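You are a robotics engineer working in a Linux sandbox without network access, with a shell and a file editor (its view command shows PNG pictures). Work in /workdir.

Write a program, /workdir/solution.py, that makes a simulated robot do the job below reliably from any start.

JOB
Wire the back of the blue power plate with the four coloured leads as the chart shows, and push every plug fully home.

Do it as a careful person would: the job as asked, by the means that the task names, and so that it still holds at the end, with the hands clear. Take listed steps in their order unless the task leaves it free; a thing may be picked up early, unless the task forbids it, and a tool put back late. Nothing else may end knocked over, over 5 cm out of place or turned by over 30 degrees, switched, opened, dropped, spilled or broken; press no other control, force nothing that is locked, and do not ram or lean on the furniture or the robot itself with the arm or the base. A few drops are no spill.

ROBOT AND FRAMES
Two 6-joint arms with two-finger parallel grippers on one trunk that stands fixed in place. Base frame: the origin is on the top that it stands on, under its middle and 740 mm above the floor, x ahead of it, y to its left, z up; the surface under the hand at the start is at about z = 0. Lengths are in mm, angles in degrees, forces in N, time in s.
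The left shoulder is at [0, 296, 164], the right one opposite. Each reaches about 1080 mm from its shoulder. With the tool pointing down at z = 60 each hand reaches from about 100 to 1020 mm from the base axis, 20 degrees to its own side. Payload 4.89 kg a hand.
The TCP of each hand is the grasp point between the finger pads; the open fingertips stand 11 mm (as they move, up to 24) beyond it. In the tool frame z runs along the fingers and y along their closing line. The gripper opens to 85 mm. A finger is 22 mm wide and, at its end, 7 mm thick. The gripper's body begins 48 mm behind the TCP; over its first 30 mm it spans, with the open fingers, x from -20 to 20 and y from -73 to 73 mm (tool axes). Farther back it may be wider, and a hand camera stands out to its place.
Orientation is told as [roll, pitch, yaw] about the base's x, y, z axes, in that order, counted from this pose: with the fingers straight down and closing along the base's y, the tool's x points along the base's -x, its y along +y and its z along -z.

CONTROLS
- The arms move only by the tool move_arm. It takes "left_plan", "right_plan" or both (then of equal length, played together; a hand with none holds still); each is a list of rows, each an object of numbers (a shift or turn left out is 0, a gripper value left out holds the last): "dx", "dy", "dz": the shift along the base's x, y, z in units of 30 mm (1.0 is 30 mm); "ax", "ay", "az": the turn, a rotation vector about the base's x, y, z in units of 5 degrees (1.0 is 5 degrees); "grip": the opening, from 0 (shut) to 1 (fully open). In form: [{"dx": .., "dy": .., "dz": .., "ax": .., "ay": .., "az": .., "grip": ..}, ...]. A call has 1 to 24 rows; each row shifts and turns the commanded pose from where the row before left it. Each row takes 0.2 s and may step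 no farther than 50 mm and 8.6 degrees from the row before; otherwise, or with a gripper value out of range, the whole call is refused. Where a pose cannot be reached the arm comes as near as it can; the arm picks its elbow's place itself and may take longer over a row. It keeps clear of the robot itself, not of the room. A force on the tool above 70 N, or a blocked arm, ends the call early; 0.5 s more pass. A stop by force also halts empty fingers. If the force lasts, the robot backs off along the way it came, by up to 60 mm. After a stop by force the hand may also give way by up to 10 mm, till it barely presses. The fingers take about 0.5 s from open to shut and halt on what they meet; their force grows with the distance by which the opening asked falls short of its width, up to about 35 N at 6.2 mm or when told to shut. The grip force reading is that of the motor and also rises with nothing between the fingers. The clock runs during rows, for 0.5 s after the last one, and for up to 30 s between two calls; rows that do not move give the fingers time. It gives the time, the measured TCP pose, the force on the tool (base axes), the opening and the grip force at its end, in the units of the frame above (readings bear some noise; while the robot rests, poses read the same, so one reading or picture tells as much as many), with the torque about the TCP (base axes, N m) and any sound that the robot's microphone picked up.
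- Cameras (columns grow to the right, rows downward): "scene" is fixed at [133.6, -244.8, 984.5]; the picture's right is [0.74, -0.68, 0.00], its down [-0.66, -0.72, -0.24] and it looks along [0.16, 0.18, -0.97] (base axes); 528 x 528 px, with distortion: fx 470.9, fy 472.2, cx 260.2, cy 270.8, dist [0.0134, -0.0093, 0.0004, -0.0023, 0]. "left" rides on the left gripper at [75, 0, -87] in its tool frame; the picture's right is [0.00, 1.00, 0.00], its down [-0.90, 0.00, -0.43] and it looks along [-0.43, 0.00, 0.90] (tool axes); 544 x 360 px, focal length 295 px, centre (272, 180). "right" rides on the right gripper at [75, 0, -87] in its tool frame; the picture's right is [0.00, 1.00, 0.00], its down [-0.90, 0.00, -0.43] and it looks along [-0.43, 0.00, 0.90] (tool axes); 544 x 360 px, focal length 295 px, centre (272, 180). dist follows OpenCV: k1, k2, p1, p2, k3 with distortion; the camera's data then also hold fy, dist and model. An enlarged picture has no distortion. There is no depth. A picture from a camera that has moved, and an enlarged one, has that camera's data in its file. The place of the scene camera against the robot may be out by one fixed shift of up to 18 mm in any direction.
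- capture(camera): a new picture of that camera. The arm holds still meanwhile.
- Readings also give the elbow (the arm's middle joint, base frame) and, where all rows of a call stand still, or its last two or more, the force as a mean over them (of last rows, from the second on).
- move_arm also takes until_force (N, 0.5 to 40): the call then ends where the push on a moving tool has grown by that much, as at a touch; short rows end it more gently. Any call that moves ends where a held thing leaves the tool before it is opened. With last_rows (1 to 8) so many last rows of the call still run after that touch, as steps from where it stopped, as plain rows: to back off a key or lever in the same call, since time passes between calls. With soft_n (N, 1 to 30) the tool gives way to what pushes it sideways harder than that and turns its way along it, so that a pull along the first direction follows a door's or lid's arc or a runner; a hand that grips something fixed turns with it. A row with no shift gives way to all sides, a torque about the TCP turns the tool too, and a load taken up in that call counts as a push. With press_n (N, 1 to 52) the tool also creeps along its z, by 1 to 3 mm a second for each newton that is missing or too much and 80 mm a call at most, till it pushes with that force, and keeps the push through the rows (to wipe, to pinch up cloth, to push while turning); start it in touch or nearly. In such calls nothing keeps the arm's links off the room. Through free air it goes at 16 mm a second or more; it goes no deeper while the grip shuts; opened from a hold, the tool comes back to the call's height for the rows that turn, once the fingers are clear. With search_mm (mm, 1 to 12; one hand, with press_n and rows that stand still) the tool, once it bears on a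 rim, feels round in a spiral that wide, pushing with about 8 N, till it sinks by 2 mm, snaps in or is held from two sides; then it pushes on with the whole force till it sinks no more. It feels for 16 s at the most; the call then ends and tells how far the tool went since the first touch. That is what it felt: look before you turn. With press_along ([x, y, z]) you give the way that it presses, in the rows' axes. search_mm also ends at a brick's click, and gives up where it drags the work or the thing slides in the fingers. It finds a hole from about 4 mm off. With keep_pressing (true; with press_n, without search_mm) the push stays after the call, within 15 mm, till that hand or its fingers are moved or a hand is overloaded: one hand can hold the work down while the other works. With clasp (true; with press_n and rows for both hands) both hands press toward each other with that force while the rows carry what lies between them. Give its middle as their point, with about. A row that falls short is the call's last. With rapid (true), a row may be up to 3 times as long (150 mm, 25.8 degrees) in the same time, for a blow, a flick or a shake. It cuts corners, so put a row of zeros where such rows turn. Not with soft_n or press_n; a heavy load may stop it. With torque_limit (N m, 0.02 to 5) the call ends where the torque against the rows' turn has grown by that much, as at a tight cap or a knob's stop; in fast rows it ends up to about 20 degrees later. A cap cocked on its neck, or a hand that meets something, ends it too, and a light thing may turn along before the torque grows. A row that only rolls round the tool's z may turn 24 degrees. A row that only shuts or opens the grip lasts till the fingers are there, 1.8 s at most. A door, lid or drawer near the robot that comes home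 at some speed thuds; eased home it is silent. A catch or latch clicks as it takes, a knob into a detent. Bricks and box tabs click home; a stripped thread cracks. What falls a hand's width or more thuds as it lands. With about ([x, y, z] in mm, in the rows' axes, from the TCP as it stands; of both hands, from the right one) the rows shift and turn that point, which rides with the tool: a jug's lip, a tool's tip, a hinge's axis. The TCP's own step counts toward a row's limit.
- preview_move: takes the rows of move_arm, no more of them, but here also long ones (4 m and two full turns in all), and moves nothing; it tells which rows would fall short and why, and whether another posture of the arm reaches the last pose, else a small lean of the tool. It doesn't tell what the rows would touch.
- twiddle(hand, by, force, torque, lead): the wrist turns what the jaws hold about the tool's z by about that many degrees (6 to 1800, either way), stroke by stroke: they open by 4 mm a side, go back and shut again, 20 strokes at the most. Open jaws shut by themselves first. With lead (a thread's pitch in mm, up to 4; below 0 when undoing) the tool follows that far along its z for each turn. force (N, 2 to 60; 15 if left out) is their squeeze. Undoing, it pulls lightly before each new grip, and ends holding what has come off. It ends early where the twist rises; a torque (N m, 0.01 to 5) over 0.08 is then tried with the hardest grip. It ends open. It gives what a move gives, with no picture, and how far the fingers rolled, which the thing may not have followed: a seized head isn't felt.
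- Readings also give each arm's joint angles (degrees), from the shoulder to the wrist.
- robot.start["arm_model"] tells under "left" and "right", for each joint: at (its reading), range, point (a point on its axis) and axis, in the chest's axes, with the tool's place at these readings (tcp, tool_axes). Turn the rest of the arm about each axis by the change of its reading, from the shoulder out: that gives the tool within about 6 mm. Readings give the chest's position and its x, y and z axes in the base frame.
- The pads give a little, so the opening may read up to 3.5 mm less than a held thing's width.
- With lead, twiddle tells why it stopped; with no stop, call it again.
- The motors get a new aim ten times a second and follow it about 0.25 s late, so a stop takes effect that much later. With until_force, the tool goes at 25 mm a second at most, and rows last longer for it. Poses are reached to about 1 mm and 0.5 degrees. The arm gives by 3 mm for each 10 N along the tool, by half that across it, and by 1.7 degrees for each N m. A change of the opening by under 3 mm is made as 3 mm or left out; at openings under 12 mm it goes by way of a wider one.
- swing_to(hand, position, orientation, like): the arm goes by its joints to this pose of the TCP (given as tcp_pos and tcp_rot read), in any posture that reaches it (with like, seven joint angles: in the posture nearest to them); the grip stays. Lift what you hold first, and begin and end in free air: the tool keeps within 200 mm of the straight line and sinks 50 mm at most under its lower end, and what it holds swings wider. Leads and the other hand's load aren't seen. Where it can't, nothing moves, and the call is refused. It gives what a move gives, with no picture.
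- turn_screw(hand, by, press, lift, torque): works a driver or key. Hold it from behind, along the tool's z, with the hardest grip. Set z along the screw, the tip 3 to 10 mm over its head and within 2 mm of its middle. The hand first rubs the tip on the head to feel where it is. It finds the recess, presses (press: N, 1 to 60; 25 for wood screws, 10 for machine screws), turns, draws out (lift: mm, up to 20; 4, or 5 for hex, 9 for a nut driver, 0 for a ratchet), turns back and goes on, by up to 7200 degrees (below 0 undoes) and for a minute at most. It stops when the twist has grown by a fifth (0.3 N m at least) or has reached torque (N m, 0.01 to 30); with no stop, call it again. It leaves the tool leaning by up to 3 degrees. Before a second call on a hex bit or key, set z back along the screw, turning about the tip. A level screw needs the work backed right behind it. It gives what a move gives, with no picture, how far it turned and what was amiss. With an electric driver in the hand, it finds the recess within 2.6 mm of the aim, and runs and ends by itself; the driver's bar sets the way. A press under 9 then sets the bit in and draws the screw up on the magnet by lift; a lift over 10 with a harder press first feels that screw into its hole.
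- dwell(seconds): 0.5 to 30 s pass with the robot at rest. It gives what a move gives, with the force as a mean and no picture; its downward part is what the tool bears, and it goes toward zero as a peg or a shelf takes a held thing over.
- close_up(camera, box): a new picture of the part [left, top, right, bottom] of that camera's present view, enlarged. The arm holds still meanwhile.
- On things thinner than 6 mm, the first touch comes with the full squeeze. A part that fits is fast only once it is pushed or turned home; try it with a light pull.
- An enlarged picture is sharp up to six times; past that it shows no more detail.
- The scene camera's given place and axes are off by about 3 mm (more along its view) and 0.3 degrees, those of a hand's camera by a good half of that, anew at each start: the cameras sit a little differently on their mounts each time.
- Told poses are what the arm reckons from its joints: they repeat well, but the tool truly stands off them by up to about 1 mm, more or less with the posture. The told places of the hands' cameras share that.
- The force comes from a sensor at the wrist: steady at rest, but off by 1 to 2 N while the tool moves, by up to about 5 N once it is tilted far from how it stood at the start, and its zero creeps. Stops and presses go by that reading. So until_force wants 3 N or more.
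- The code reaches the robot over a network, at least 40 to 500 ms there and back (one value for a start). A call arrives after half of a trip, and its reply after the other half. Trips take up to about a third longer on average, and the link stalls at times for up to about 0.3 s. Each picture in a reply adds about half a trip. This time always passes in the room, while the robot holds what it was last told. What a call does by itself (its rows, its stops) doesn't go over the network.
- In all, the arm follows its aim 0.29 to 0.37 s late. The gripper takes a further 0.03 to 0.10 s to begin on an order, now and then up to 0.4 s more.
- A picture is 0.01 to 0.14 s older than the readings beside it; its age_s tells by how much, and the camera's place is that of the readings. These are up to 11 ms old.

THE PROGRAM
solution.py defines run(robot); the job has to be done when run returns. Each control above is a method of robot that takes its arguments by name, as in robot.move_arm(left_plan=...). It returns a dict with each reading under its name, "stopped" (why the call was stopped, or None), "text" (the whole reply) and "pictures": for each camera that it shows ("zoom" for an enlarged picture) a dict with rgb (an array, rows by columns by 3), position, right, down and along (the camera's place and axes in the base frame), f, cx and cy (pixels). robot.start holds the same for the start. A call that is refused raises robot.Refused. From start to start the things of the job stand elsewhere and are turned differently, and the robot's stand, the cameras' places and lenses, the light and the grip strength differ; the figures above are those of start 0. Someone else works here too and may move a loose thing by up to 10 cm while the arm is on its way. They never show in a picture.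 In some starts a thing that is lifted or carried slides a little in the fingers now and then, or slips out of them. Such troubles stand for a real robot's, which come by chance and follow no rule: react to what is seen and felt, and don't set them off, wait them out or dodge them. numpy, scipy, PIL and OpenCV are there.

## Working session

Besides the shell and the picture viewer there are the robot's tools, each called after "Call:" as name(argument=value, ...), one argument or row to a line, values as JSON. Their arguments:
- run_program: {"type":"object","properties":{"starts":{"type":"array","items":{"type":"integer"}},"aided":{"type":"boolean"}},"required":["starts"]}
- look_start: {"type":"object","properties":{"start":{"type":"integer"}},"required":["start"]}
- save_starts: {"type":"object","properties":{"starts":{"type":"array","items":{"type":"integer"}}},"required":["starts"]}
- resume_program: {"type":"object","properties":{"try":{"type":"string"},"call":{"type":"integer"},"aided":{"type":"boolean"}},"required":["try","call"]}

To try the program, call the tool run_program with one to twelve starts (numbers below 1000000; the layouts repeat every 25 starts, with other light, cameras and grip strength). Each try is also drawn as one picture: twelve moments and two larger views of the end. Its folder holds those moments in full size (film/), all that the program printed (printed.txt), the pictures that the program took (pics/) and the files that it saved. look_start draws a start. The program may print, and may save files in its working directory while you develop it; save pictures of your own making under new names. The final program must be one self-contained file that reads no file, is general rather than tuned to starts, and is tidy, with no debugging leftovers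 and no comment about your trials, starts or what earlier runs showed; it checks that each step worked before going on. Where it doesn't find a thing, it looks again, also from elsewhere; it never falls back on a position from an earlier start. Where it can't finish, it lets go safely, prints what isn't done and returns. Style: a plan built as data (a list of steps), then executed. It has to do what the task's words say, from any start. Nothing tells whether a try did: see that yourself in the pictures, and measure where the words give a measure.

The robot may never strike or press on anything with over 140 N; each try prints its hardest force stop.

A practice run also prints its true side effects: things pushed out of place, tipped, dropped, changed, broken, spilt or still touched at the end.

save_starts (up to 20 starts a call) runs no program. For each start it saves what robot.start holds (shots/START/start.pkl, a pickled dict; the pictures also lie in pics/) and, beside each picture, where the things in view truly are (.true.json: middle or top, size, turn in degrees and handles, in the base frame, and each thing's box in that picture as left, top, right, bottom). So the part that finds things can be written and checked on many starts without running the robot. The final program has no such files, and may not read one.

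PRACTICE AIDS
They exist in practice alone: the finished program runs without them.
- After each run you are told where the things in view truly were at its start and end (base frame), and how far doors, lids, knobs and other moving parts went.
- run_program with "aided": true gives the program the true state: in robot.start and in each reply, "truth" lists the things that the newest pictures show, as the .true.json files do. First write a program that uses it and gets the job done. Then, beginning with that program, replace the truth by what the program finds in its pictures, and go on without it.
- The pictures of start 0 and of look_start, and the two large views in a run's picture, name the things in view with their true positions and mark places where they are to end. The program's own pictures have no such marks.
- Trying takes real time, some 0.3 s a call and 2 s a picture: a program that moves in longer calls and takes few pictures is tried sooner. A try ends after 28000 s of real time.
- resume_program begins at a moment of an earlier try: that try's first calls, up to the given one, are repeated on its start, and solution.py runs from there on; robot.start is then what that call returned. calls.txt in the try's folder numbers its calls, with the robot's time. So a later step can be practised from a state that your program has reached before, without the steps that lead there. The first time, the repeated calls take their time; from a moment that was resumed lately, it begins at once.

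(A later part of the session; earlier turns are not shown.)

```bash
cd /workdir/dev && cat m1_geom.py m2_arm.py m81_plan.py
```

```text
import contextlib
import functools
import heapq
import itertools
from collections import namedtuple

import cv2
import numpy as np
from scipy import ndimage
from scipy.optimize import least_squares
from scipy.sparse.csgraph import connected_components
from scipy.spatial import cKDTree
from scipy.spatial.distance import cdist
from scipy.spatial.transform import Rotation

# ---------------------------------------------------------------- geometry
# A pose is a 4x4 matrix; lengths are in mm, angles in degrees.

UP = np.array([0.0, 0.0, 1.0])
TOOL_DOWN = np.diag([-1.0, 1.0, -1.0])
HANDS = ("left", "right")
NO_POINTS = np.zeros((0, 3))


def unit(v):
    v = np.asarray(v, float)
    return v / np.maximum(np.linalg.norm(v, axis=-1, keepdims=True), 1e-12)


def heading(angle):
    return np.array([np.cos(np.radians(angle)), np.sin(np.radians(angle)), 0.0])


def turn(rotvec):
    return Rotation.from_rotvec(np.radians(np.asarray(rotvec, float))).as_matrix()


def turn_between(start, end):
    """The rotation vector (base axes) that takes one pose's axes to the other's."""
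    return np.degrees(Rotation.from_matrix(end[:3, :3] @ start[:3, :3].T).as_rotvec())


def pose(position=(0, 0, 0), axes=np.eye(3)):
    matrix = np.eye(4)
    matrix[:3, :3], matrix[:3, 3] = axes, position
    return matrix


def axes_from(z, towards_x):
    z = unit(z)
    x = unit(towards_x - z * (z @ towards_x))
    return np.column_stack([x, np.cross(z, x), z])


def inverse(matrix):
    return pose(-matrix[:3, :3].T @ matrix[:3, 3], matrix[:3, :3].T)


def apply(matrix, points):
    return np.asarray(points, float) @ matrix[:3, :3].T + matrix[:3, 3]


def shifted(matrix, shift):
    return pose(matrix[:3, 3] + shift, matrix[:3, :3])


def distance(a, b):
    return float(np.linalg.norm(np.subtract(a, b)))


def blend(start, end, part):
    return pose(start[:3, 3] + part * (end[:3, 3] - start[:3, 3]),
                turn(part * turn_between(start, end)) @ start[:3, :3])


def wrap(angle):
    return (angle + 180.0) % 360.0 - 180.0


def nearest_turn(angle, to):
    """An angle with so many whole turns added that it comes nearest to another."""
    return to + wrap(angle - to)


def ramp(value, low, high):
    return np.clip((value - low) / (high - low), 0.0, 1.0)


def angle_between(a, b):
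    return float(np.degrees(np.arccos(np.clip(unit(a) @ unit(b), -1, 1))))


def bearing(v):
    return float(np.degrees(np.arctan2(v[1], v[0])))


def turn_onto(a, b):
    """The shortest rotation that takes one direction to another."""
    return turn(unit(np.cross(a, b) + 1e-9) * angle_between(a, b))


def turned_about(matrix, point, rotation):
    return pose(point - rotation @ point, rotation) @ matrix


def raised(matrix, level):
    return shifted(matrix, UP * max(0, level - matrix[2, 3]))


def upright(tcp):
    """The tool pose with the fingers turned straight down."""
    return turned_about(tcp, tcp[:3, 3], turn_onto(tcp[:3, 2], -UP))


def lattice(xs, ys, zs):
    return np.stack(np.meshgrid(xs, ys, zs, indexing="ij"), axis=-1).astype(float)


def box_corners(low, high):
    return lattice(*zip(low, high)).reshape(-1, 3)


def box_skin(low, high, spacing):
    points = lattice(*(np.linspace(a, b, 1 + int(np.ceil(abs(b - a) / spacing))) for a, b in zip(low, high)))
    skin = np.ones(points.shape[:3], bool)
    skin[1:-1, 1:-1, 1:-1] = False
    return points[skin]


def gap_to_segment(points, start, end):
    along = np.clip((points - start) @ (end - start) / max(1e-6, (end - start) @ (end - start)), 0, 1)
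    return np.linalg.norm(points - start - np.multiply.outer(along, end - start), axis=-1)


def subdivide(path, shift, angle):
    """The poses after the first one of a path, in steps of at most this shift and angle."""
    steps = []
    for start, end in zip(path, path[1:]):
        count = 1 + int(max(distance(start[:3, 3], end[:3, 3]) / shift, np.linalg.norm(turn_between(start, end)) / angle))
        steps += [blend(start, end, (k + 1) / count) for k in range(count)]
    return steps


def by_price(options, surcharge=lambda *_: 0, usual=0.0):
    """Options (tuples, the price first) with their surcharges added, the cheapest first and none that is infinite.

    A surcharge is only worked out when it is needed, and none is expected to be under the usual one.
    """
    ready = []
    for k, (price, *details) in enumerate(sorted(options, key=lambda option: option[0]) + [(np.inf,)]):
        while ready and ready[0][0] <= price + usual and ready[0][0] < np.inf:
            total, _, chosen = heapq.heappop(ready)
            yield total, *chosen
        if price < np.inf:
            heapq.heappush(ready, (price + surcharge(*details), k, details))


BALL = unit(box_skin((-1, -1, -1), (1, 1, 1), 1))


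# ---------------------------------------------------------------- arm kinematics

class Arm:
    """One arm in its elbow-up posture, measured from the robot's own arm model."""

    def __init__(self, model, chest):
        point, axis = np.array(model["point"]) + chest, np.array(model["axis"])
        self.base = point[0]
        self.side = float(np.sign(axis[0][2]))
        across = axis[1] * self.side
        self.upper = np.linalg.norm(np.cross(point[3] - point[1], across))
        self.fore = np.linalg.norm(np.cross(point[4] - point[3], across))
        self.offset = float((point[5] - point[0]) @ across)
        self.wrist = abs(float((point[6] - point[5]) @ axis[5]))
        self.tool = abs(float((np.array(model["tcp"]) + chest - point[5]) @ axis[6]))
        self.limits = np.delete(np.array(model["range"]), 2, axis=0)

    def joints(self, tcp):
        """The six joint angles for a tool pose, or None where it is out of reach."""
        x, z = tcp[:3, 0], tcp[:3, 2]
        centre = tcp[:3, 3] - self.tool * z - self.base
        radius = np.hypot(centre[0], centre[1])
        if radius < self.offset + 25:
            return None
        swing = np.arctan2(centre[1], centre[0]) - self.side * np.arcsin(self.offset / radius)
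        out = np.array([np.cos(swing), np.sin(swing), 0.0])
        left = np.array([-out[1], out[0], 0.0])
        lean = float(z @ left)
        if abs(lean) > 0.97:
            return None
        link = (out * -z[2] + UP * (z @ out)) / np.sqrt(1 - lean ** 2)
        reach, rise = (centre - self.wrist * link) @ out, (centre - self.wrist * link)[2]
        bend = (reach ** 2 + rise ** 2 - self.upper ** 2 - self.fore ** 2) / (2 * self.upper * self.fore)
        if abs(bend) > 1:
            return None
        elbow = np.arccos(bend)
        shoulder = np.arctan2(reach, rise) - np.arctan2(self.fore * np.sin(elbow), self.upper + self.fore * bend)
        pitch = shoulder + elbow + np.arctan2(link[2], link @ out)
        roll = np.arctan2(x @ np.cross(z, link), -x @ link)
        return np.degrees([self.side * swing, shoulder, elbow, pitch,
                           np.pi / 2 - self.side * np.arcsin(lean), -self.side * roll])

    def yaw(self, tcp):
        """How far the tool is turned about the vertical at this pose, whole turns included."""
        joints = self.joints(tcp)
        return 0.0 if joints is None else nearest_turn(bearing(-upright(tcp)[:, 0]), joints[0] - joints[5])

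    def links(self, joints):
        """The tool pose and the corners of the arm's chain for these joint angles."""
        swing, shoulder, elbow, pitch, lean, roll = np.radians(joints)
        out = np.array([np.cos(self.side * swing), np.sin(self.side * swing), 0.0])
        left = np.array([-out[1], out[0], 0.0])
        inward = self.side * left
        upper = self.upper * (np.sin(shoulder) * out + np.cos(shoulder) * UP)
        fore = self.fore * (np.sin(shoulder + elbow) * out + np.cos(shoulder + elbow) * UP)
        slope = pitch - shoulder - elbow
        link = np.cos(slope) * out + np.sin(slope) * UP
        z = np.sin(lean) * (np.sin(slope) * out - np.cos(slope) * UP) + np.cos(lean) * inward
        x = -np.cos(roll) * link - self.side * np.sin(roll) * np.cross(z, link)
        wrist = self.base + upper + fore
        centre = wrist + self.offset * inward + self.wrist * link
        corners = np.array([self.base, self.base + self.offset * inward, self.base + upper + self.offset * inward,
                            self.base + upper, wrist, wrist + self.offset * inward, centre])
        return pose(centre + self.tool * z, np.column_stack([x, np.cross(z, x), z])), corners



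# ---------------------------------------------------------------- ways to hold and carry a lead
# One hand, the giver, pinches a plug's pin, or the cord beside it, and holds the plug out.
# The other, the taker, grips the plug from behind by its broad faces and puts it into its terminal.
# A plug that stands with its back upward needs no giver.

Grip = namedtuple("Grip", "price tool")                         # tool: the tool's pose in the plug's frame
Pinch = namedtuple("Pinch", "price hand tcp opening")
Stretch = namedtuple("Stretch", "price line shifts depth settings spared barred")   # what to pinch, and points to keep off
Meeting = namedtuple("Meeting", "price grip frame spin path")   # the plug's pose and spin there, and the giver's way
Seat = namedtuple("Seat", "price terminal frame yaw spin")      # the plug's pose, the taker's yaw and the spin due
Delivery = namedtuple("Delivery", "hand grip terminal seat path")       # the plug's pose when home, and the way to just over it
CORD_WIDTH, PLUG_WIDTH = 4.0, 2 * BODY[2]
GRIP_OPENING, RELEASE_OPENING = 23.0, 19.0
HANDOVER_MOMENTS = ([(CORD_WIDTH, 0, GRIP_OPENING, back) for back in (0, 15, 35)]       # each hand's opening and way back
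                    + [(RELEASE_OPENING, back, PLUG_WIDTH, 0) for back in (0, 20, 45)])
PINCH_SETTINGS = ((22.0, 0, 0), (14.0, 0, 0.8), (14.0, 2.5, 1.5), (14.0, -2.5, 1.5))     # opening, shift aside, price
STANDOFF = 50.0             # how far the fingers come and go along their own length
HOVER = 26.0                # how far over its seat a plug is checked before it goes in
SKIM = 11.3                 # how far over its seat a plug's pin just clears the terminal
REMEDIES = ["unwind", "sweep out", "unwind", "sweep across", "sweep out"]       # for a cord under a plug, in this order
TUG_SLANTS = 2 * (70, -70, 70, -70, 35, -35, 0)      # the ways to pull a caught lead, from square to the plate's side
PUSH_SHIFTS = [(0, (0, 0, 0)), (1.5, (9, 0, 0)), (1.5, (-9, 0, 0)), (2, (0, 5, 0)), (2, (0, -5, 0))]       # price, fingers off centre
PLUG_BOXES = [(-BODY - 1, BODY + 1), ((BOOT_X - 3, 7, -3.5), (BOOT_X + 3, 15, 3.5))]
PLUG_CORE = box_skin(1.5 - BODY, BODY - 1.5, 4)
PIN_LINE = np.linspace((11, 0, 0), (18, 0, 0), 8)
WHOLE_PLUG = [(np.linspace((-9, 2.5, 0), (9, 2.5, 0), 8), 28.0), (np.linspace((5, -7, 0), (5, 7, 0), 8), 36.0)]     # middle line, opening


def list_grips():
    grips = []
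    for slant, edge, side in itertools.product(range(-30, 61, 15), (5, 8, 11), (-1, 1)):
        along, across = heading(slant), heading(slant + 90)
        tip = np.array([3.5, edge, 0]) - 11 * np.abs(across)
        grips.append(Grip((slant / 35) ** 2 + (11 - edge) / 10,
                          pose(tip - finger_reach(PLUG_WIDTH) * along, axes_from(along, side * across))))
    return grips


GRIPS = list_grips()


def slant_of(grip):
    return round(bearing(grip.tool[:, 2]))


def fitting_grips(held):
    """The grips that keep clear of a giver who holds the plug at this pose (in its tool frame), the best first."""
    def tightness(tool):
        gap = np.inf
        for giver, back, taker, behind in HANDOVER_MOMENTS:
            gap = min(gap, gap_to_hand(inverse(held @ tool @ pose(-behind * UP)) @ pose(-back * UP), giver, hand_skin(round(taker))))
            if gap < 1:
                return np.inf
        return 2 * ramp(gap, 5, 1)

    known = []
    for price, tool in by_price(GRIPS, tightness):
        if not any(np.allclose(tool[:3, :3], axes) for axes in known):
            known.append(tool[:3, :3])
            yield Grip(price, tool)


def pinch_poses(room, stretch):
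    """Ways (price, tool pose, opening) to put the fingertips around a stretch, with the tool's x along it."""
    middle, along = stretch.line.mean(axis=0), unit(stretch.line[-1] - stretch.line[0])
    square = axes_from(along, -UP + 1e-6)[:, ::-1] * [1, -1, 1]
    for roll, pitch, skew in itertools.product(range(-180, 180, 15), range(-60, 61, 15), (0, -15, 15)):
        axes = square @ turn([roll, 0, 0]) @ turn([0, pitch, 0]) @ turn(skew * UP)
        price = stretch.price + 6 * (1 + axes[2, 2]) + (pitch / 40) ** 2 + abs(skew) / 15
        for (opening, aside, extra), shift in itertools.product(stretch.settings, stretch.shifts if axes[2, 2] < -0.6 else ()):
            tip = middle + axes @ (shift, aside, stretch.depth)
            tips = tip + lattice((-11, 0, 11), (-opening / 2 - 7, 0, opening / 2 + 7), [0]).reshape(-1, 3) @ axes.T
            tip = tip + axes[:, 2] * max(0, (room.height(tips) - tips[:, 2]).max()) / axes[2, 2]
            x, y, z = ((stretch.line - tip) @ axes).T
            hold = ramp(-z, 0.5, 4) @ (np.abs(x) < 11)
            if hold > 1.5 and np.abs(y).max() < opening / 2 - 3:
                yield price + extra + 4 * ramp(hold, 5.5, 1.5), pose(tip - finger_reach(opening) * axes[:, 2], axes), opening


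def cord_stretch(price, line, others, barred=NO_POINTS):
    bend = gap_to_segment(line, line[0], line[-1]).max()
    return Stretch(price + bend / 2, line, (0,), 8, PINCH_SETTINGS, others[cdist(others, line).min(axis=1) > 5], barred)


def list_pinches(room, hands, stretches, cost, plug=None):
    """The best clear pinch of one of these stretches for each hand and side of its camera.

    cost(tcp, opening) rates what else is in the way. If a plug is given, the other hand should be able to get at it.
    """
    def surcharge(hand, tcp, opening, stretch):
        if depths_in_hand(tcp, opening, stretch.barred)[0].max(initial=-9) > -1:
            return np.inf
        price = cord_price(tcp, opening, np.vstack([stretch.spared, stretch.barred])) + cost(tcp, opening)
        for place in (shifted(tcp, 1.5 * UP), tcp @ pose(-STANDOFF * UP)):
            price = price + room.strain(hand, place, opening) / 2 if price < 12 else np.inf
        if price < np.inf:
            skin = apply(shifted(tcp, 1.5 * UP), hand_skin(round(opening)))
            price += min(2, sum(np.any(skin[:, 2] < room.height(skin + 2 * heading(a))) for a in range(0, 360, 90)))
            if plug is not None:
                price += min(next(fitting_grips(once_pinched(inverse(tcp) @ plug.frame)), Grip(5, None)).price, 5)
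        return price

    ways, pinches = [(*way, stretch) for stretch in stretches for way in pinch_poses(room, stretch)], []
    for hand, flip in itertools.product(hands, (0, 180)):
        flipped = pose(axes=turn(flip * UP))
        options = [(price + (flip == 0), hand, tcp @ flipped, *rest) for price, tcp, *rest in ways]
        pinches += [Pinch(*best[:4]) for best in itertools.islice(by_price(options, surcharge, 0.3), 1)]
    return pinches


def leaning(hand, point, lean, yaw):
    """Tool axes for a hand whose fingers lean away from its arm's base, toward a point."""
    return turn(lean * unit(np.cross(point - hand.arm.base, UP))) @ turn(yaw * UP) @ TOOL_DOWN


def held_by_pin(held):
    return bool(np.all(np.abs(apply(held, PIN_LINE[-2]) - 12 * UP) < (11, 4, 12)))


def once_pinched(held):
    """How a plug at this pose in the tool frame sits once the fingers have shut: a pin comes to lie flat between them."""
    if not held_by_pin(held):
        return held
    middle = apply(held, PIN_LINE.mean(axis=0))
    return shifted(turned_about(held, middle, turn_onto(held[:3, 0], held[:3, 0] * [1, 0, 1])), middle * [0, -1, 0])


def seat_frame(plate, terminal, angle):
    """The pose of a plug that is home in a terminal, with its boot at this angle to the plate's length."""
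    return plate @ pose(TERMINALS[terminal] + BODY[0] * UP, np.column_stack([-UP, heading(angle), heading(angle - 90)]))


def crowding(terminal, angle, taken):
    """A price for a cord that leaves a terminal at this angle to the plate's length, toward others and above all free ones."""
    hole = TERMINALS[terminal]
    return sum(ramp(gap_to_segment(other, hole, hole + 55 * heading(angle)), 30, 8) * (2 if name in taken else 5)
               for name, other in TERMINALS.items() if name != terminal)


def list_seats(plate, terminal, taken):
    """The poses for a plug in a terminal, each with a price that is low where the cord leads away from the others."""
    return [(crowding(terminal, angle, taken) + 2 * (1 - heading(angle)[1] * cord_side(terminal)), seat_frame(plate, terminal, angle))
            for angle in range(0, 360, 15)]


def cord_side(terminal):
    """On which side of the plate the slack of a terminal's lead is to lie."""
    return -1 if TERMINALS[terminal][1] < 0 else 1


def spin_of(frame):
    """How far a plug is turned about its cord, if that bends down from the boot and hangs."""
    return bearing(turn_onto(frame[:3, 1], -UP) @ frame[:3, 0])


def spin_in_hand(tcp, frame):
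    return spin_of(upright(tcp) @ inverse(tcp) @ frame)


def easy_spin(frame, anchor):
    """The spin, whole turns included, with which a plug at this pose least twists the cord to a plug at that pose."""
    spin = bearing(anchor[:, 1])
    for angle in (bearing(frame[:, 3] - anchor[:, 3]), bearing(-frame[:, 1]), spin_of(frame)):
        spin = nearest_turn(angle, spin)
    return spin


def turning_price(seat, yaw, spin):
    """The price for a hand at this yaw to turn a plug with this spin to a seat. A twisted cord curls under its plugs."""
    twist = 0 if seat.spin is None else spin + seat.yaw - yaw - seat.spin
    return abs(seat.yaw - yaw) / 150 + min(8, max(0, abs(twist) - 130) / 12)


def meeting_turns(start, taker):
    """Turns (price, rotation) that bring a giver at this pose and a taker at that pose to share the lean between them."""
    between = np.degrees(Rotation.from_matrix(turn_onto(start[:3, 2], taker[:3, 2])).as_rotvec())
    for share, sway, swing in itertools.product((0.5, 0.35, 0.65), (0, -0.35, 0.35), range(-180, 180, 20)):
        down = turn(share * between) @ start[:3, 2] + sway * unit(between)
        yield 3 * abs(share - 0.5) + 2 * abs(sway) + abs(swing) / 150, turn(swing * UP) @ turn_onto(down, -UP)


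def carry_path(room, hand, start, end, width, detours=((),)):
    """A low, clear path for a hand with a lead, by way of the first of the detours that works; or None."""
    shortest = wrap(bearing(upright(end)[:, 0]) - bearing(upright(start)[:, 0]))
    for swing, detour, level, part in itertools.product((shortest, shortest - np.copysign(360, shortest)), detours,
                                                        (CRUISE, 125, 190), (0, 1)):
        rise, sink = ([tcp, raised(tcp, min(level, max(tcp[2, 3] + 25, 115))), raised(blend(tcp, upright(tcp), part), level)]
                      for tcp in (start, end))
        stops = np.array([rise[2][:3, 3], *([x, y, max(z, level)] for x, y, z in detour), sink[2][:3, 3]])
        run = np.cumsum(np.append(0, np.linalg.norm(np.diff(stops, axis=0), axis=1) + 1))
        unswung = pose(axes=turn(-swing * UP)) @ sink[2]
        across = [pose([np.interp(at, run / run[-1], stops[:, k]) for k in range(3)],
                       turn(swing * at * UP) @ blend(rise[2], unswung, at)[:3, :3])
                  for at in np.unique(np.append(run[1:] / run[-1], (0.2, 0.4, 0.6, 0.8)))]
        path = rise[:2] + across + sink[::-1]
        if room.passable(hand, path, width):
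            return without_repeats(path)
    return None
```

```bash
cd /workdir/dev && cat m5_hand.py m80_rig.py
```

```text
# ---------------------------------------------------------------- hands

OPEN = 85.0
FIELD_CORNER, FIELD_SIZE = (-105, -125, -175), (260, 251, 240)      # a box that holds the whole hand, in its tool frame


class Setback(Exception):
    """A step did not work out."""


def finger_reach(opening):
    """How far the fingertips stand beyond the TCP."""
    return 24.0 - 57.0 + np.sqrt(57.0 ** 2 - (opening / 2 - 5.6) ** 2)


def finger_boxes(opening):
    """Boxes around the finger on the tool's +y side, from the pad back to the palm."""
    tip, gap = finger_reach(opening), opening / 2
    return np.array([[(-11, gap, tip - 38), (11, gap + 7.3, tip)],
                     [(-8, gap + 6, tip - 40), (8, gap + 13.5, tip - 6)],
                     [(-14, gap - 2, tip - 50), (14, gap + 26, tip - 37)],
                     [(-15, gap - 2, tip - 64), (15, gap + 38, tip - 47)],
                     [(-19, min(gap, 12), -90), (19, 62, -39 if opening < 45 else -46)],
                     [(-19, min(gap, 12), -90), (19, 74, -52)]])


@functools.cache
def hand_boxes(opening):
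    """Boxes around the whole hand in the tool frame, with room to spare that grows away from the fingertips."""
    finger = finger_boxes(opening) + np.multiply.outer((0.8, 1.2, 3, 3, 4, 4), [[-1], [1]])
    behind = [[(-64, -23, -135), (-30, 23, -73)], [(-40, -40, -130), (40, 40, -75)],
              [(35, -29, -132), (80, 29, -79)], [(80, -29, -125), (114, 29, -68)]]
    return np.vstack([finger, np.sort(finger * [1, -1, 1], axis=1), behind])


@functools.cache
def hand_skin(opening):
    return np.vstack([box_skin(low, high, 8 if high[2] > -30 else 12) for low, high in hand_boxes(opening)])


@functools.cache
def hand_field(opening):
    """The gap to the hand, up to 40 mm, at each mm of a box in its tool frame."""
    field = np.full(FIELD_SIZE, 40, np.int8)
    for box in hand_boxes(opening):
        x, y, z = (np.clip(np.maximum(low - np.arange(size), np.arange(size) - high), -40, 40).round().astype(np.int8)
                   for low, high, size in zip(*(box - FIELD_CORNER), FIELD_SIZE))
        np.minimum(field, np.maximum.outer(np.maximum.outer(x, y), z), out=field)
    return field


def gap_to_hand(tcp, opening, points):
    """How close these points come to a hand at this pose."""
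    cells = np.rint(apply(inverse(tcp), points) - FIELD_CORNER).astype(int)
    return float(hand_field(round(opening)).take(np.ravel_multi_index(cells.T, FIELD_SIZE, mode="clip")).min())


def depths_in_hand(tcp, opening, points):
    """How deep each point lies in or between the fingers at this pose, and how far back from their tips."""
    x, y, z = apply(inverse(tcp), points).T
    back = finger_reach(opening) - z
    return np.min([back, np.interp(back, (37, 47, 95, 100), (11, 19, 20, 42)) - np.abs(x),
                   opening / 2 + np.interp(back, (0, 6, 36, 38, 75), (7, 13, 14, 27, 63)) - np.abs(y)], axis=0), back


def cord_price(tcp, opening, cords):
    """A price for the cord points that lie against or between the fingers at this pose."""
    depth, back = depths_in_hand(tcp, opening, cords)
    return float(ramp(depth, -2.5, 3) @ np.interp(back, (10, 35), (0.4, 0.7)))


class Hand:
    """One arm with its gripper and camera. All hands share one dict of the latest readings."""

    def __init__(self, robot, name, readings):
        self.robot, self.name, self.readings = robot, name, readings
        self.arm = Arm(readings["arm_model"][name], np.array(readings["chest position"]))
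        self.offset = np.eye(4)         # takes the poses that this arm tells into the frame that both share
        self.trim = np.eye(4)           # how the camera truly sits on its mount
        self.cast = np.zeros(2)
        self.partner = None
        self.pops = 0                   # how often a plug was heard to come out while this hand moved
        self.aim = self.tcp
        self.lens = readings["pictures"][name]
        self.mount = inverse(self.tcp) @ camera_of(self.lens)

    @property
    def tcp(self):
        axes = Rotation.from_euler("xyz", self.readings[self.name + "_tcp_rot"], degrees=True).as_matrix()
        return self.offset @ pose(self.readings[self.name + "_tcp_pos"], axes @ TOOL_DOWN)

    @property
    def joints(self):
        return np.delete(self.readings[self.name + "_joint angles"], 2)

    @property
    def opening(self):
        return self.readings[self.name + "_opening"]

    @property
    def holding(self):
        return self.opening > 0.5

    def rows(self, poses):
        return [dict(zip(("dx", "dy", "dz", "ax", "ay", "az"),
                         map(float, np.concatenate([(end[:3, 3] - start[:3, 3]) / 30, turn_between(start, end) / 5]))))
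                for start, end in zip([self.aim] + poses, poses)]

    def send(self, rows, **options):
        reply = self.robot.move_arm(**{self.name + "_plan": rows}, **options)
        self.readings.update(reply)
        self.pops += "pop" in reply["text"]
        trace_move(self, rows, options, reply)  #D
        return reply

    def follow(self, path, pace=1.0, opening=None, **options):
        """Move through the poses of a path. Returns whether the hand got to its end."""
        steps = subdivide([self.aim] + path, 47 * pace, 8.2 * pace) + [path[-1]]
        if pace > 1:
            options["rapid"] = True
        for first in range(0, len(steps), 24):
            poses = steps[first:first + 24]
            rows = self.rows(poses)
            if opening is not None:
                rows[0]["grip"] = opening / OPEN
            stopped = self.send(rows, **options)["stopped"]
            if stopped or distance(self.tcp[:3, 3], poses[-1][:3, 3]) > 6 * max(pace, 1):
                self.aim = self.tcp
                return False
            self.aim = poses[-1]
        return True

    def creep(self, target, force):
        """Move gently and exactly to a pose close by, unless the push on the tool grows by this force."""
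        for _ in range(2):
            if not self.follow([target @ inverse(self.tcp) @ self.aim], 0.2, until_force=force):
                return False
            if distance(apply(self.tcp, 30 * UP), apply(target, 30 * UP)) < 0.6:
                break
        return True

    def press(self, force, **options):
        """Push straight down. Returns the robot's account of what it felt."""
        reply = self.send([{"dz": 0}] * 5, press_n=force, press_along=[0, 0, -1], **options)
        self.aim = self.tcp
        return reply["text"]

    def can_reach(self, path):
        """Ask the robot itself whether the arm can go along a path."""
        picks = np.unique(np.linspace(len(path) - 1, 0, 24).round().astype(int))
        try:
            reply = self.robot.preview_move(**{self.name + "_plan": self.rows([path[k] for k in picks])})
        except self.robot.Refused:
            return False
        if "every row is in reach" not in reply["text"]: note("PREVIEW", reply["text"])  #D
        return "every row is in reach" in reply["text"]

    def grip(self, opening):
        self.send([{"grip": opening / OPEN}])
        return self.opening

    def picture(self, point=None, width=None):
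        """A view from the hand's camera, enlarged to so many mm around a point if one is given."""
        if point is None:
            shot = self.robot.capture(camera=self.name)["pictures"][self.name]
        else:
            whole = View(self.lens["rgb"], self.tcp @ self.mount @ self.trim, self.lens["f"], (self.lens["cx"], self.lens["cy"]))
            size = np.array(whole.hidden.shape[::-1], float)
            half = size / 2 * np.clip(width * whole.scale(point) / size[1], 1 / 6, 1)
            middle = np.clip(whole.project(point), half, size - half)
            box = [float(edge) for edge in (*(middle - half), *(middle + half))]
            shot = self.robot.close_up(camera=self.name, box=box)["pictures"]["zoom"]
        camera = self.offset @ camera_of(shot) @ self.trim
        view = View(shot["rgb"], camera, shot["f"], (shot["cx"] - 0.5, shot["cy"] - 0.5), self.cast)
        for (low, high), side in itertools.product(finger_boxes(self.opening), (-1, 1)):
            view.paint(view.hidden, apply(self.tcp, box_corners(low - 0.7, high + 0.7) * [1, side, 1]))
        trace_view(self, view, shot)  #D
        return view


# ---------------------------------------------------------------- keeping clear

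TALL, LOW = 275.0, 85.0         # heights allowed for standing sheets and for other things on the bench
CRUISE = 150.0                  # the least height at which a hand goes from place to place
SIDE_LIMIT = 670.0              # the arms stay to the right of this y
REST_JOINTS = {"left": (-22, 8, 70, 78, 90, -22), "right": (-80, 8, 70, 78, 90, -50)}
TRUNK = np.array([(0, 0, 20, 52), (0, 0, 60, 52), (35, 0, 100, 38), (-60, 0, 100, 45)]
                 + [(14 - 0.21 * z, 0, z, 30) for z in range(120, 1000, 40)], float)


def arm_spheres(arm, joints):
    """Spheres (x, y, z, radius) around an arm: its shoulder, its long links, its wrist and its hand."""
    tcp, (base, shoulder, elbow, forearm, wrist, knuckle, centre) = arm.links(joints)
    inward, link = unit(shoulder - base), unit(centre - knuckle)

    def tube(start, end, radius, count):
        return np.column_stack([start + np.outer(np.arange(count) / (count - 1), end - start), np.full(count, radius)])

    hand = np.array([(0, 0, 5, 25), (0, 35, -55, 38), (0, -35, -55, 38), (-10, 0, -105, 48), (79, 0, -100, 30)], float)
    hand[:, :3] = apply(tcp, hand[:, :3])
    casing = tube(base + 50 * inward, shoulder + 10 * inward, 64, 3)
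    return (np.vstack([tube(base - 130 * UP, base + 10 * UP, 68, 4), casing, casing + (0, 0, 40, 0)]),
            np.vstack([tube(shoulder, elbow, 52, 10)[2:], tube(elbow + 10 * inward, forearm, 62, 4), tube(forearm, wrist, 42, 10)[:-2]]),
            np.vstack([tube(forearm, wrist, 42, 10)[-2:], tube(wrist - 15 * inward, knuckle, 43, 5),
                       tube(knuckle - 15 * link, centre, 43, 4), tube(centre - 15 * tcp[:3, 2], centre + 100 * tcp[:3, 2], 43, 4)]),
            hand)


Stance = namedtuple("Stance", "tcp opening shoulder links wrist palm")


def stance(hand, tcp, opening):
    return Stance(tcp, opening, *arm_spheres(hand.arm, hand.arm.joints(tcp)))


def sphere_gap(these, those):
    return (cdist(these[:, :3], those[:, :3]) - these[:, 3:] - those[:, 3]).min()


class Room:
    """The heights of the things on the bench, and the ways around them for the hand at work."""

    CELL, CORNER = 2.0, np.array([-400.0, -1300.0])

    def __init__(self, hands):
        self.cells = lattice(self.CORNER[0] + self.CELL * np.arange(750), self.CORNER[1] + self.CELL * np.arange(1100), [0])[:, :, 0]
        self.ground = np.where(self.cells[..., 0] > 380, TALL, LOW)
        self.bench = self.ground
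        self.rests, self.stances = {}, {}
        for hand in hands:
            self.set_rest(hand, REST_JOINTS[hand.name][0])

    def set_rest(self, hand, swing):
        """Have a hand rest with its arm swung this far round."""
        self.rests[hand] = hand.arm.links((swing, *REST_JOINTS[hand.name][1:]))[0]
        self.stances[hand] = stance(hand, self.rests[hand], OPEN)

    @contextlib.contextmanager
    def standing(self, hand, tcp, opening):
        """Reckon with a hand at this pose, not at rest, while its partner moves."""
        before, self.stances[hand] = self.stances[hand], stance(hand, tcp, opening)
        try:
            yield
        finally:
            self.stances[hand] = before

    def height(self, points, heights=None):
        index = np.rint((np.asarray(points)[..., :2] - self.CORNER) / self.CELL).astype(int)
        index = np.clip(index, 0, np.array(self.ground.shape) - 1)
        return (self.ground if heights is None else heights)[index[..., 0], index[..., 1]]

    def add_box(self, frame, low, high):
        corners = apply(frame, box_corners(low, high))
        outline = cv2.convexHull(np.rint(8 * (corners[:, 1::-1] - self.CORNER[::-1]) / self.CELL).astype(np.int32))
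        inside = cv2.fillConvexPoly(np.zeros(self.ground.shape, np.uint8), outline, 1, shift=3) > 0
        self.ground[inside] = np.maximum(self.ground[inside], corners[:, 2].max())

    def set_bench(self, heights, boxes):
        """Set what stays where it is: a map of heights, and boxes on top of it."""
        self.bench = heights
        self.set_things(boxes)
        self.bench = self.ground

    def without_patch(self, point):
        """The map of what stays, less the small patch of it, if any, that covers this point."""
        patches = cv2.connectedComponents((self.bench > 0).astype(np.uint8))[1]
        patch = patches == self.height(point, patches)
        return np.where(patch, 0, self.bench) if patch.sum() * self.CELL ** 2 < 7000 else self.bench

    def set_things(self, boxes):
        """Replace the loose things on the bench by these boxes."""
        self.ground = self.bench.copy()
        for box in boxes:
            self.add_box(*box)

    def margins(self, hand, joints, tcp, opening, berth):
        """By how much (mm or degrees) a posture keeps each of its limits. berth is the gap due to the other hand."""
        skin, limits, other = apply(tcp, hand_skin(round(opening))), hand.arm.limits, self.stances[hand.partner]
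        yield min((joints - limits[:, 0]).min() - 6, (limits[:, 1] - joints).min() - 6,
                  joints[2] - 22, 155 - joints[2], 68 - abs(joints[4] - 90))
        yield max(-9.0, (skin[:, 2] - self.height(skin)).min())
        shoulder, links, wrist, palm = arm_spheres(hand.arm, joints)
        moving, whole = np.vstack([links, wrist]), np.vstack([links, wrist, palm])
        shell = (moving[:, None, :3] + (moving[:, None, 3:] + 20) * BALL).reshape(-1, 3)
        yield (shell[:, 2] - self.height(shell)).min()
        yield SIDE_LIMIT - max(shell[:, 1].max(), palm[:, 1].max() + 40)
        yield min(sphere_gap(palm, np.vstack([shoulder, links])), sphere_gap(wrist, np.vstack([shoulder, links[:8]]))) - 10
        yield min(sphere_gap(palm, other.wrist), sphere_gap(wrist, np.vstack([other.wrist, other.palm]))) - 40
        yield gap_to_hand(other.tcp, other.opening, skin) - berth if sphere_gap(palm, other.palm) < 80 else 0
        yield min(sphere_gap(whole, TRUNK) - 25, sphere_gap(whole, np.vstack([other.shoulder, other.links])) - 60,
                  sphere_gap(links, np.vstack([other.wrist, other.palm])) - 60)

    def strain(self, hand, tcp, opening, berth=25):
        """A price for a pose that grows as the arm nears its limits; infinite if it cannot stand there clear of everything."""
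        joints = hand.arm.joints(tcp)
        for margin in [-1] if joints is None else self.margins(hand, joints, tcp, opening, berth):
            if margin < 0:
                return np.inf
        return 2 * (ramp(joints[2], 138, 155) + ramp(joints[2], 45, 22) + ramp(abs(joints[4] - 90), 48, 68)
                    + ramp(abs(joints[5]), 145, 170) + ramp(abs(joints[3] - 90), 70, 130) + ramp(margin, 70, 0))

    def passable(self, hand, path, opening, berth=25):
        """Whether a path is clear. If it begins too close to something, it must not come any closer."""
        last = hand.arm.joints(path[0])
        if last is None:
            return False
        least = [0 if margin >= 0 else margin - 0.5 for margin in self.margins(hand, last, path[0], opening, berth)]
        for step in subdivide(path, 22, 7):
            joints = hand.arm.joints(step)
            if joints is None or np.abs(joints - last).max() > 40:
                return False
            for k, margin in enumerate(self.margins(hand, joints, step, opening, berth)):
                if margin < least[k]:
                    return False
                least[k] = min(0, max(least[k], margin - 0.5))
            last = joints
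        return True

    def body(self, hand, joints):
        """Spheres around the trunk and the arms, as far as they can block the view of a hand's camera."""
        other = self.stances[hand.partner]
        return np.vstack([TRUNK, other.shoulder, other.links, other.wrist, *arm_spheres(hand.arm, joints)[:3]])

    def in_sight(self, hand, joints, eye, point):
        spheres = self.body(hand, joints)
        line = point + np.outer(np.linspace(0.15, 1, 30), eye - point)
        return bool(np.all(gap_to_segment(spheres[:, :3], eye, point) > spheres[:, 3] + 18) and np.all(line[:, 2] > self.height(line)))

    def exits(self, hand, tcp, opening):
        """Clear ways from a pose up to where the hand is over all cords."""
        for back, part, level in itertools.product((0, 70), (0, 1, 0.5), (CRUISE, 260, 380, 125)):
            out = tcp @ pose(-back * UP)
            high = raised(out, level)
            way = [tcp, out, raised(out, min(110, out[2, 3] + 50)), blend(high, upright(high), part)]
            if self.passable(hand, way, opening):
                yield way

    def swing(self, hand, start, end, opening):
        """The poses on a clear way over all cords with the joints turning evenly; empty if there is none."""
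        path = joint_path(hand.arm, start, end)
        return path if path and min(tcp[2, 3] for tcp in path) > 120 and self.passable(hand, [start] + path, opening) else []

    def routes(self, hand, start, end, opening):
        """Clear paths between two poses: first direct ones, then ways that are grown from both ends till two meet."""
        exits = [self.exits(hand, tcp, opening) for tcp in (start, end)]
        trees, dice = ([], []), np.random.default_rng(0)
        for side in (0, 1) * 200:
            way = next(exits[side], None)
            if way is None and trees[side]:
                way = trees[side][dice.integers(len(trees[side]))]
                tcp = hand.arm.links(hand.arm.joints(way[-1]) + dice.normal(0, (18, 10, 10, 20, 20, 30)))[0]
                leg = self.swing(hand, way[-1], shifted(tcp, 90 * UP), opening)
                way = way + leg if leg else None
            if way is not None:
                trees[side].append(way)
                for other in sorted(trees[1 - side], key=lambda other: distance(*map(hand.arm.joints, (way[-1], other[-1]))))[:2]:
                    leg = self.swing(hand, way[-1], other[-1], opening)
                    if leg:
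                        yield without_repeats((way + leg + other[::-1])[::-1 if side else 1])
                        break


def joint_path(arm, start, end):
    """Poses from one pose to another with the joints turning evenly; empty if one is out of reach."""
    first, last = arm.joints(start), arm.joints(end)
    if first is None or last is None:
        return []
    count = 1 + int(np.abs(last - first).max() / 14)
    return [arm.links(first + (last - first) * (k + 1) / count)[0] for k in range(count)]


def without_repeats(path):
    return [end for start, end in zip(path, path[1:]) if not np.allclose(start, end, atol=1e-3)] or path[-1:]


# ---------------------------------------------------------------- travelling and looking

class Rig:
    """The robot as a whole: one hand travels and looks while the other rests or holds still."""

    def __init__(self, robot):
        readings = dict(robot.start)
        self.robot, self.hands = robot, [Hand(robot, name, readings) for name in HANDS]
        self.hands[0].partner, self.hands[1].partner = self.hands[::-1]
        self.room = Room(self.hands)
        self.trails = {hand: [] for hand in self.hands}     # the paths that each hand has travelled

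    def clear_start(self):
        for hand in self.hands:
            high = raised(hand.aim, 420)
            hand.follow([high, high] + joint_path(hand.arm, high, self.room.rests[hand]), 1.5)

    def resting(self, hand):
        return distance(hand.aim, self.room.rests[hand]) < 8

    def drive(self, hand, target, opening, tries=3):
        path = next(filter(hand.can_reach, itertools.islice(self.room.routes(hand, hand.aim, target, opening), tries)), None)
        if path is None: note("NO ROUTE", hand.name, hand.aim[:3, 3], target[:3, 3])  #D
        if path is None:
            return False
        self.trails[hand].append([hand.aim] + path)
        return hand.follow(with_pauses(hand.aim, path), 2.0, opening)

    def retrace(self, hand):
        """Take a hand back along the path that brought it here, if that is still clear."""
        path = self.trails[hand].pop()[::-1] if self.trails[hand] else []
        if path and distance(path[0], hand.aim) < 8 and self.room.passable(hand, path, OPEN):
            note("RETRACE", hand.name)  #D
            hand.follow(with_pauses(hand.aim, path[1:]), 2.0)

    def make_room(self, hand):
        """Send a hand's partner to rest, unless it is meant to stand where it is. Returns whether that worked."""
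        place = self.room.stances[hand.partner].tcp
        with self.room.standing(hand, hand.aim, hand.opening):
            for _ in range(3):
                if distance(hand.partner.aim, place) < 8 or self.drive(hand.partner, place, OPEN, 30):
                    return True
                self.retrace(hand.partner)
        return False

    def travel(self, hand, target, opening=OPEN):
        """Bring an empty hand to a pose. Returns whether it got there."""
        return self.make_room(hand) and self.drive(hand, target, opening)

    def viewpoints(self, hands, point, span, cost):
        """Clear poses that aim a camera at a point, the handiest first. cost(ray, yaw) rates each outlook."""
        def surcharge(hand, tcp):
            price = self.room.strain(hand, tcp, OPEN) / 3
            return price if price < np.inf and self.room.in_sight(hand, hand.arm.joints(tcp), (tcp @ hand.mount)[:3, 3], point) else np.inf

        options = []
        rays = [turn(tilt * heading(a)) @ -UP for tilt, step in ((0, 360), (14, 60), (28, 30), (42, 30), (55, 20))
                for a in range(0, 360, step)]
        for ray, yaw in itertools.product(rays, range(-180, 180, 30)):
            price = cost(ray, yaw)
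            for hand, stretch in itertools.product(hands if price < 12 else (), (1, 1.35, 1.8)):
                tcp = pose(point - span * stretch * ray, axes_from(ray, heading(yaw + 90))) @ inverse(hand.mount)
                joints = hand.arm.joints(tcp)
                if joints is not None and tcp[2, 3] > 125:
                    options.append((price + 4 * (stretch - 1) + distance(joints, hand.joints) / 200 + 1.5 * self.resting(hand), hand, tcp))
        return by_price(options, surcharge)

    def look(self, hands, point, span, cost, width=None):
        """A picture of a point from about this far away, by whichever of these hands is best placed; or None."""
        for _, hand, tcp in itertools.islice(self.viewpoints(hands, point, span, cost), 8):
            if self.travel(hand, tcp):
                return self.picture(hand, None if width is None else point, width)
        return None

    def picture(self, hand, point=None, width=None):
        """A view from where a hand stands, with the robot's own parts marked as hiding what is behind them."""
        view = hand.picture(point, width)
        for *middle, radius in self.room.body(hand, hand.joints):
            view.hide(middle + 1.25 * radius * BALL)
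        for low, high in hand_boxes(round(hand.partner.opening)):
            view.hide(apply(hand.partner.tcp, box_corners(low, high)))
        return view

    def look_around(self, hands, point, span, width, views=(), blocked=lambda ray: 0):
        """Bring these pictures of a point up to three, from above and from different sides."""
        views, blocked = list(views), functools.cache(blocked)

        def cost(ray, _):
            rays = [unit(point - view.camera[:3, 3]) for view in views]
            price = abs(angle_between(ray, -UP) - (28 if rays else 0)) / 10 + blocked(tuple(ray))
            price += sum(max(0, 26 - angle_between(ray, other)) / 2 for other in rays)
            return price + (25 * max(0, 0.18 - abs(np.linalg.det([ray, *rays]))) if len(rays) == 2 else 0)

        for _ in range(3 - len(views)):
            views += filter(None, [self.look(hands, point, span, cost, width)])
        return views


def with_pauses(start, path):
    """The path with a halt at each sharp corner, so that the arm does not cut it."""
    result = []
    for before, here, after in zip([start] + path, path, path[1:] + path[-1:]):
        inward, outward = here[:3, 3] - before[:3, 3], after[:3, 3] - here[:3, 3]
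        sharp = here is not after and np.linalg.norm(inward) > 5 and angle_between(inward, outward) > 40
        result += [here] * (1 + sharp)
    return result
```

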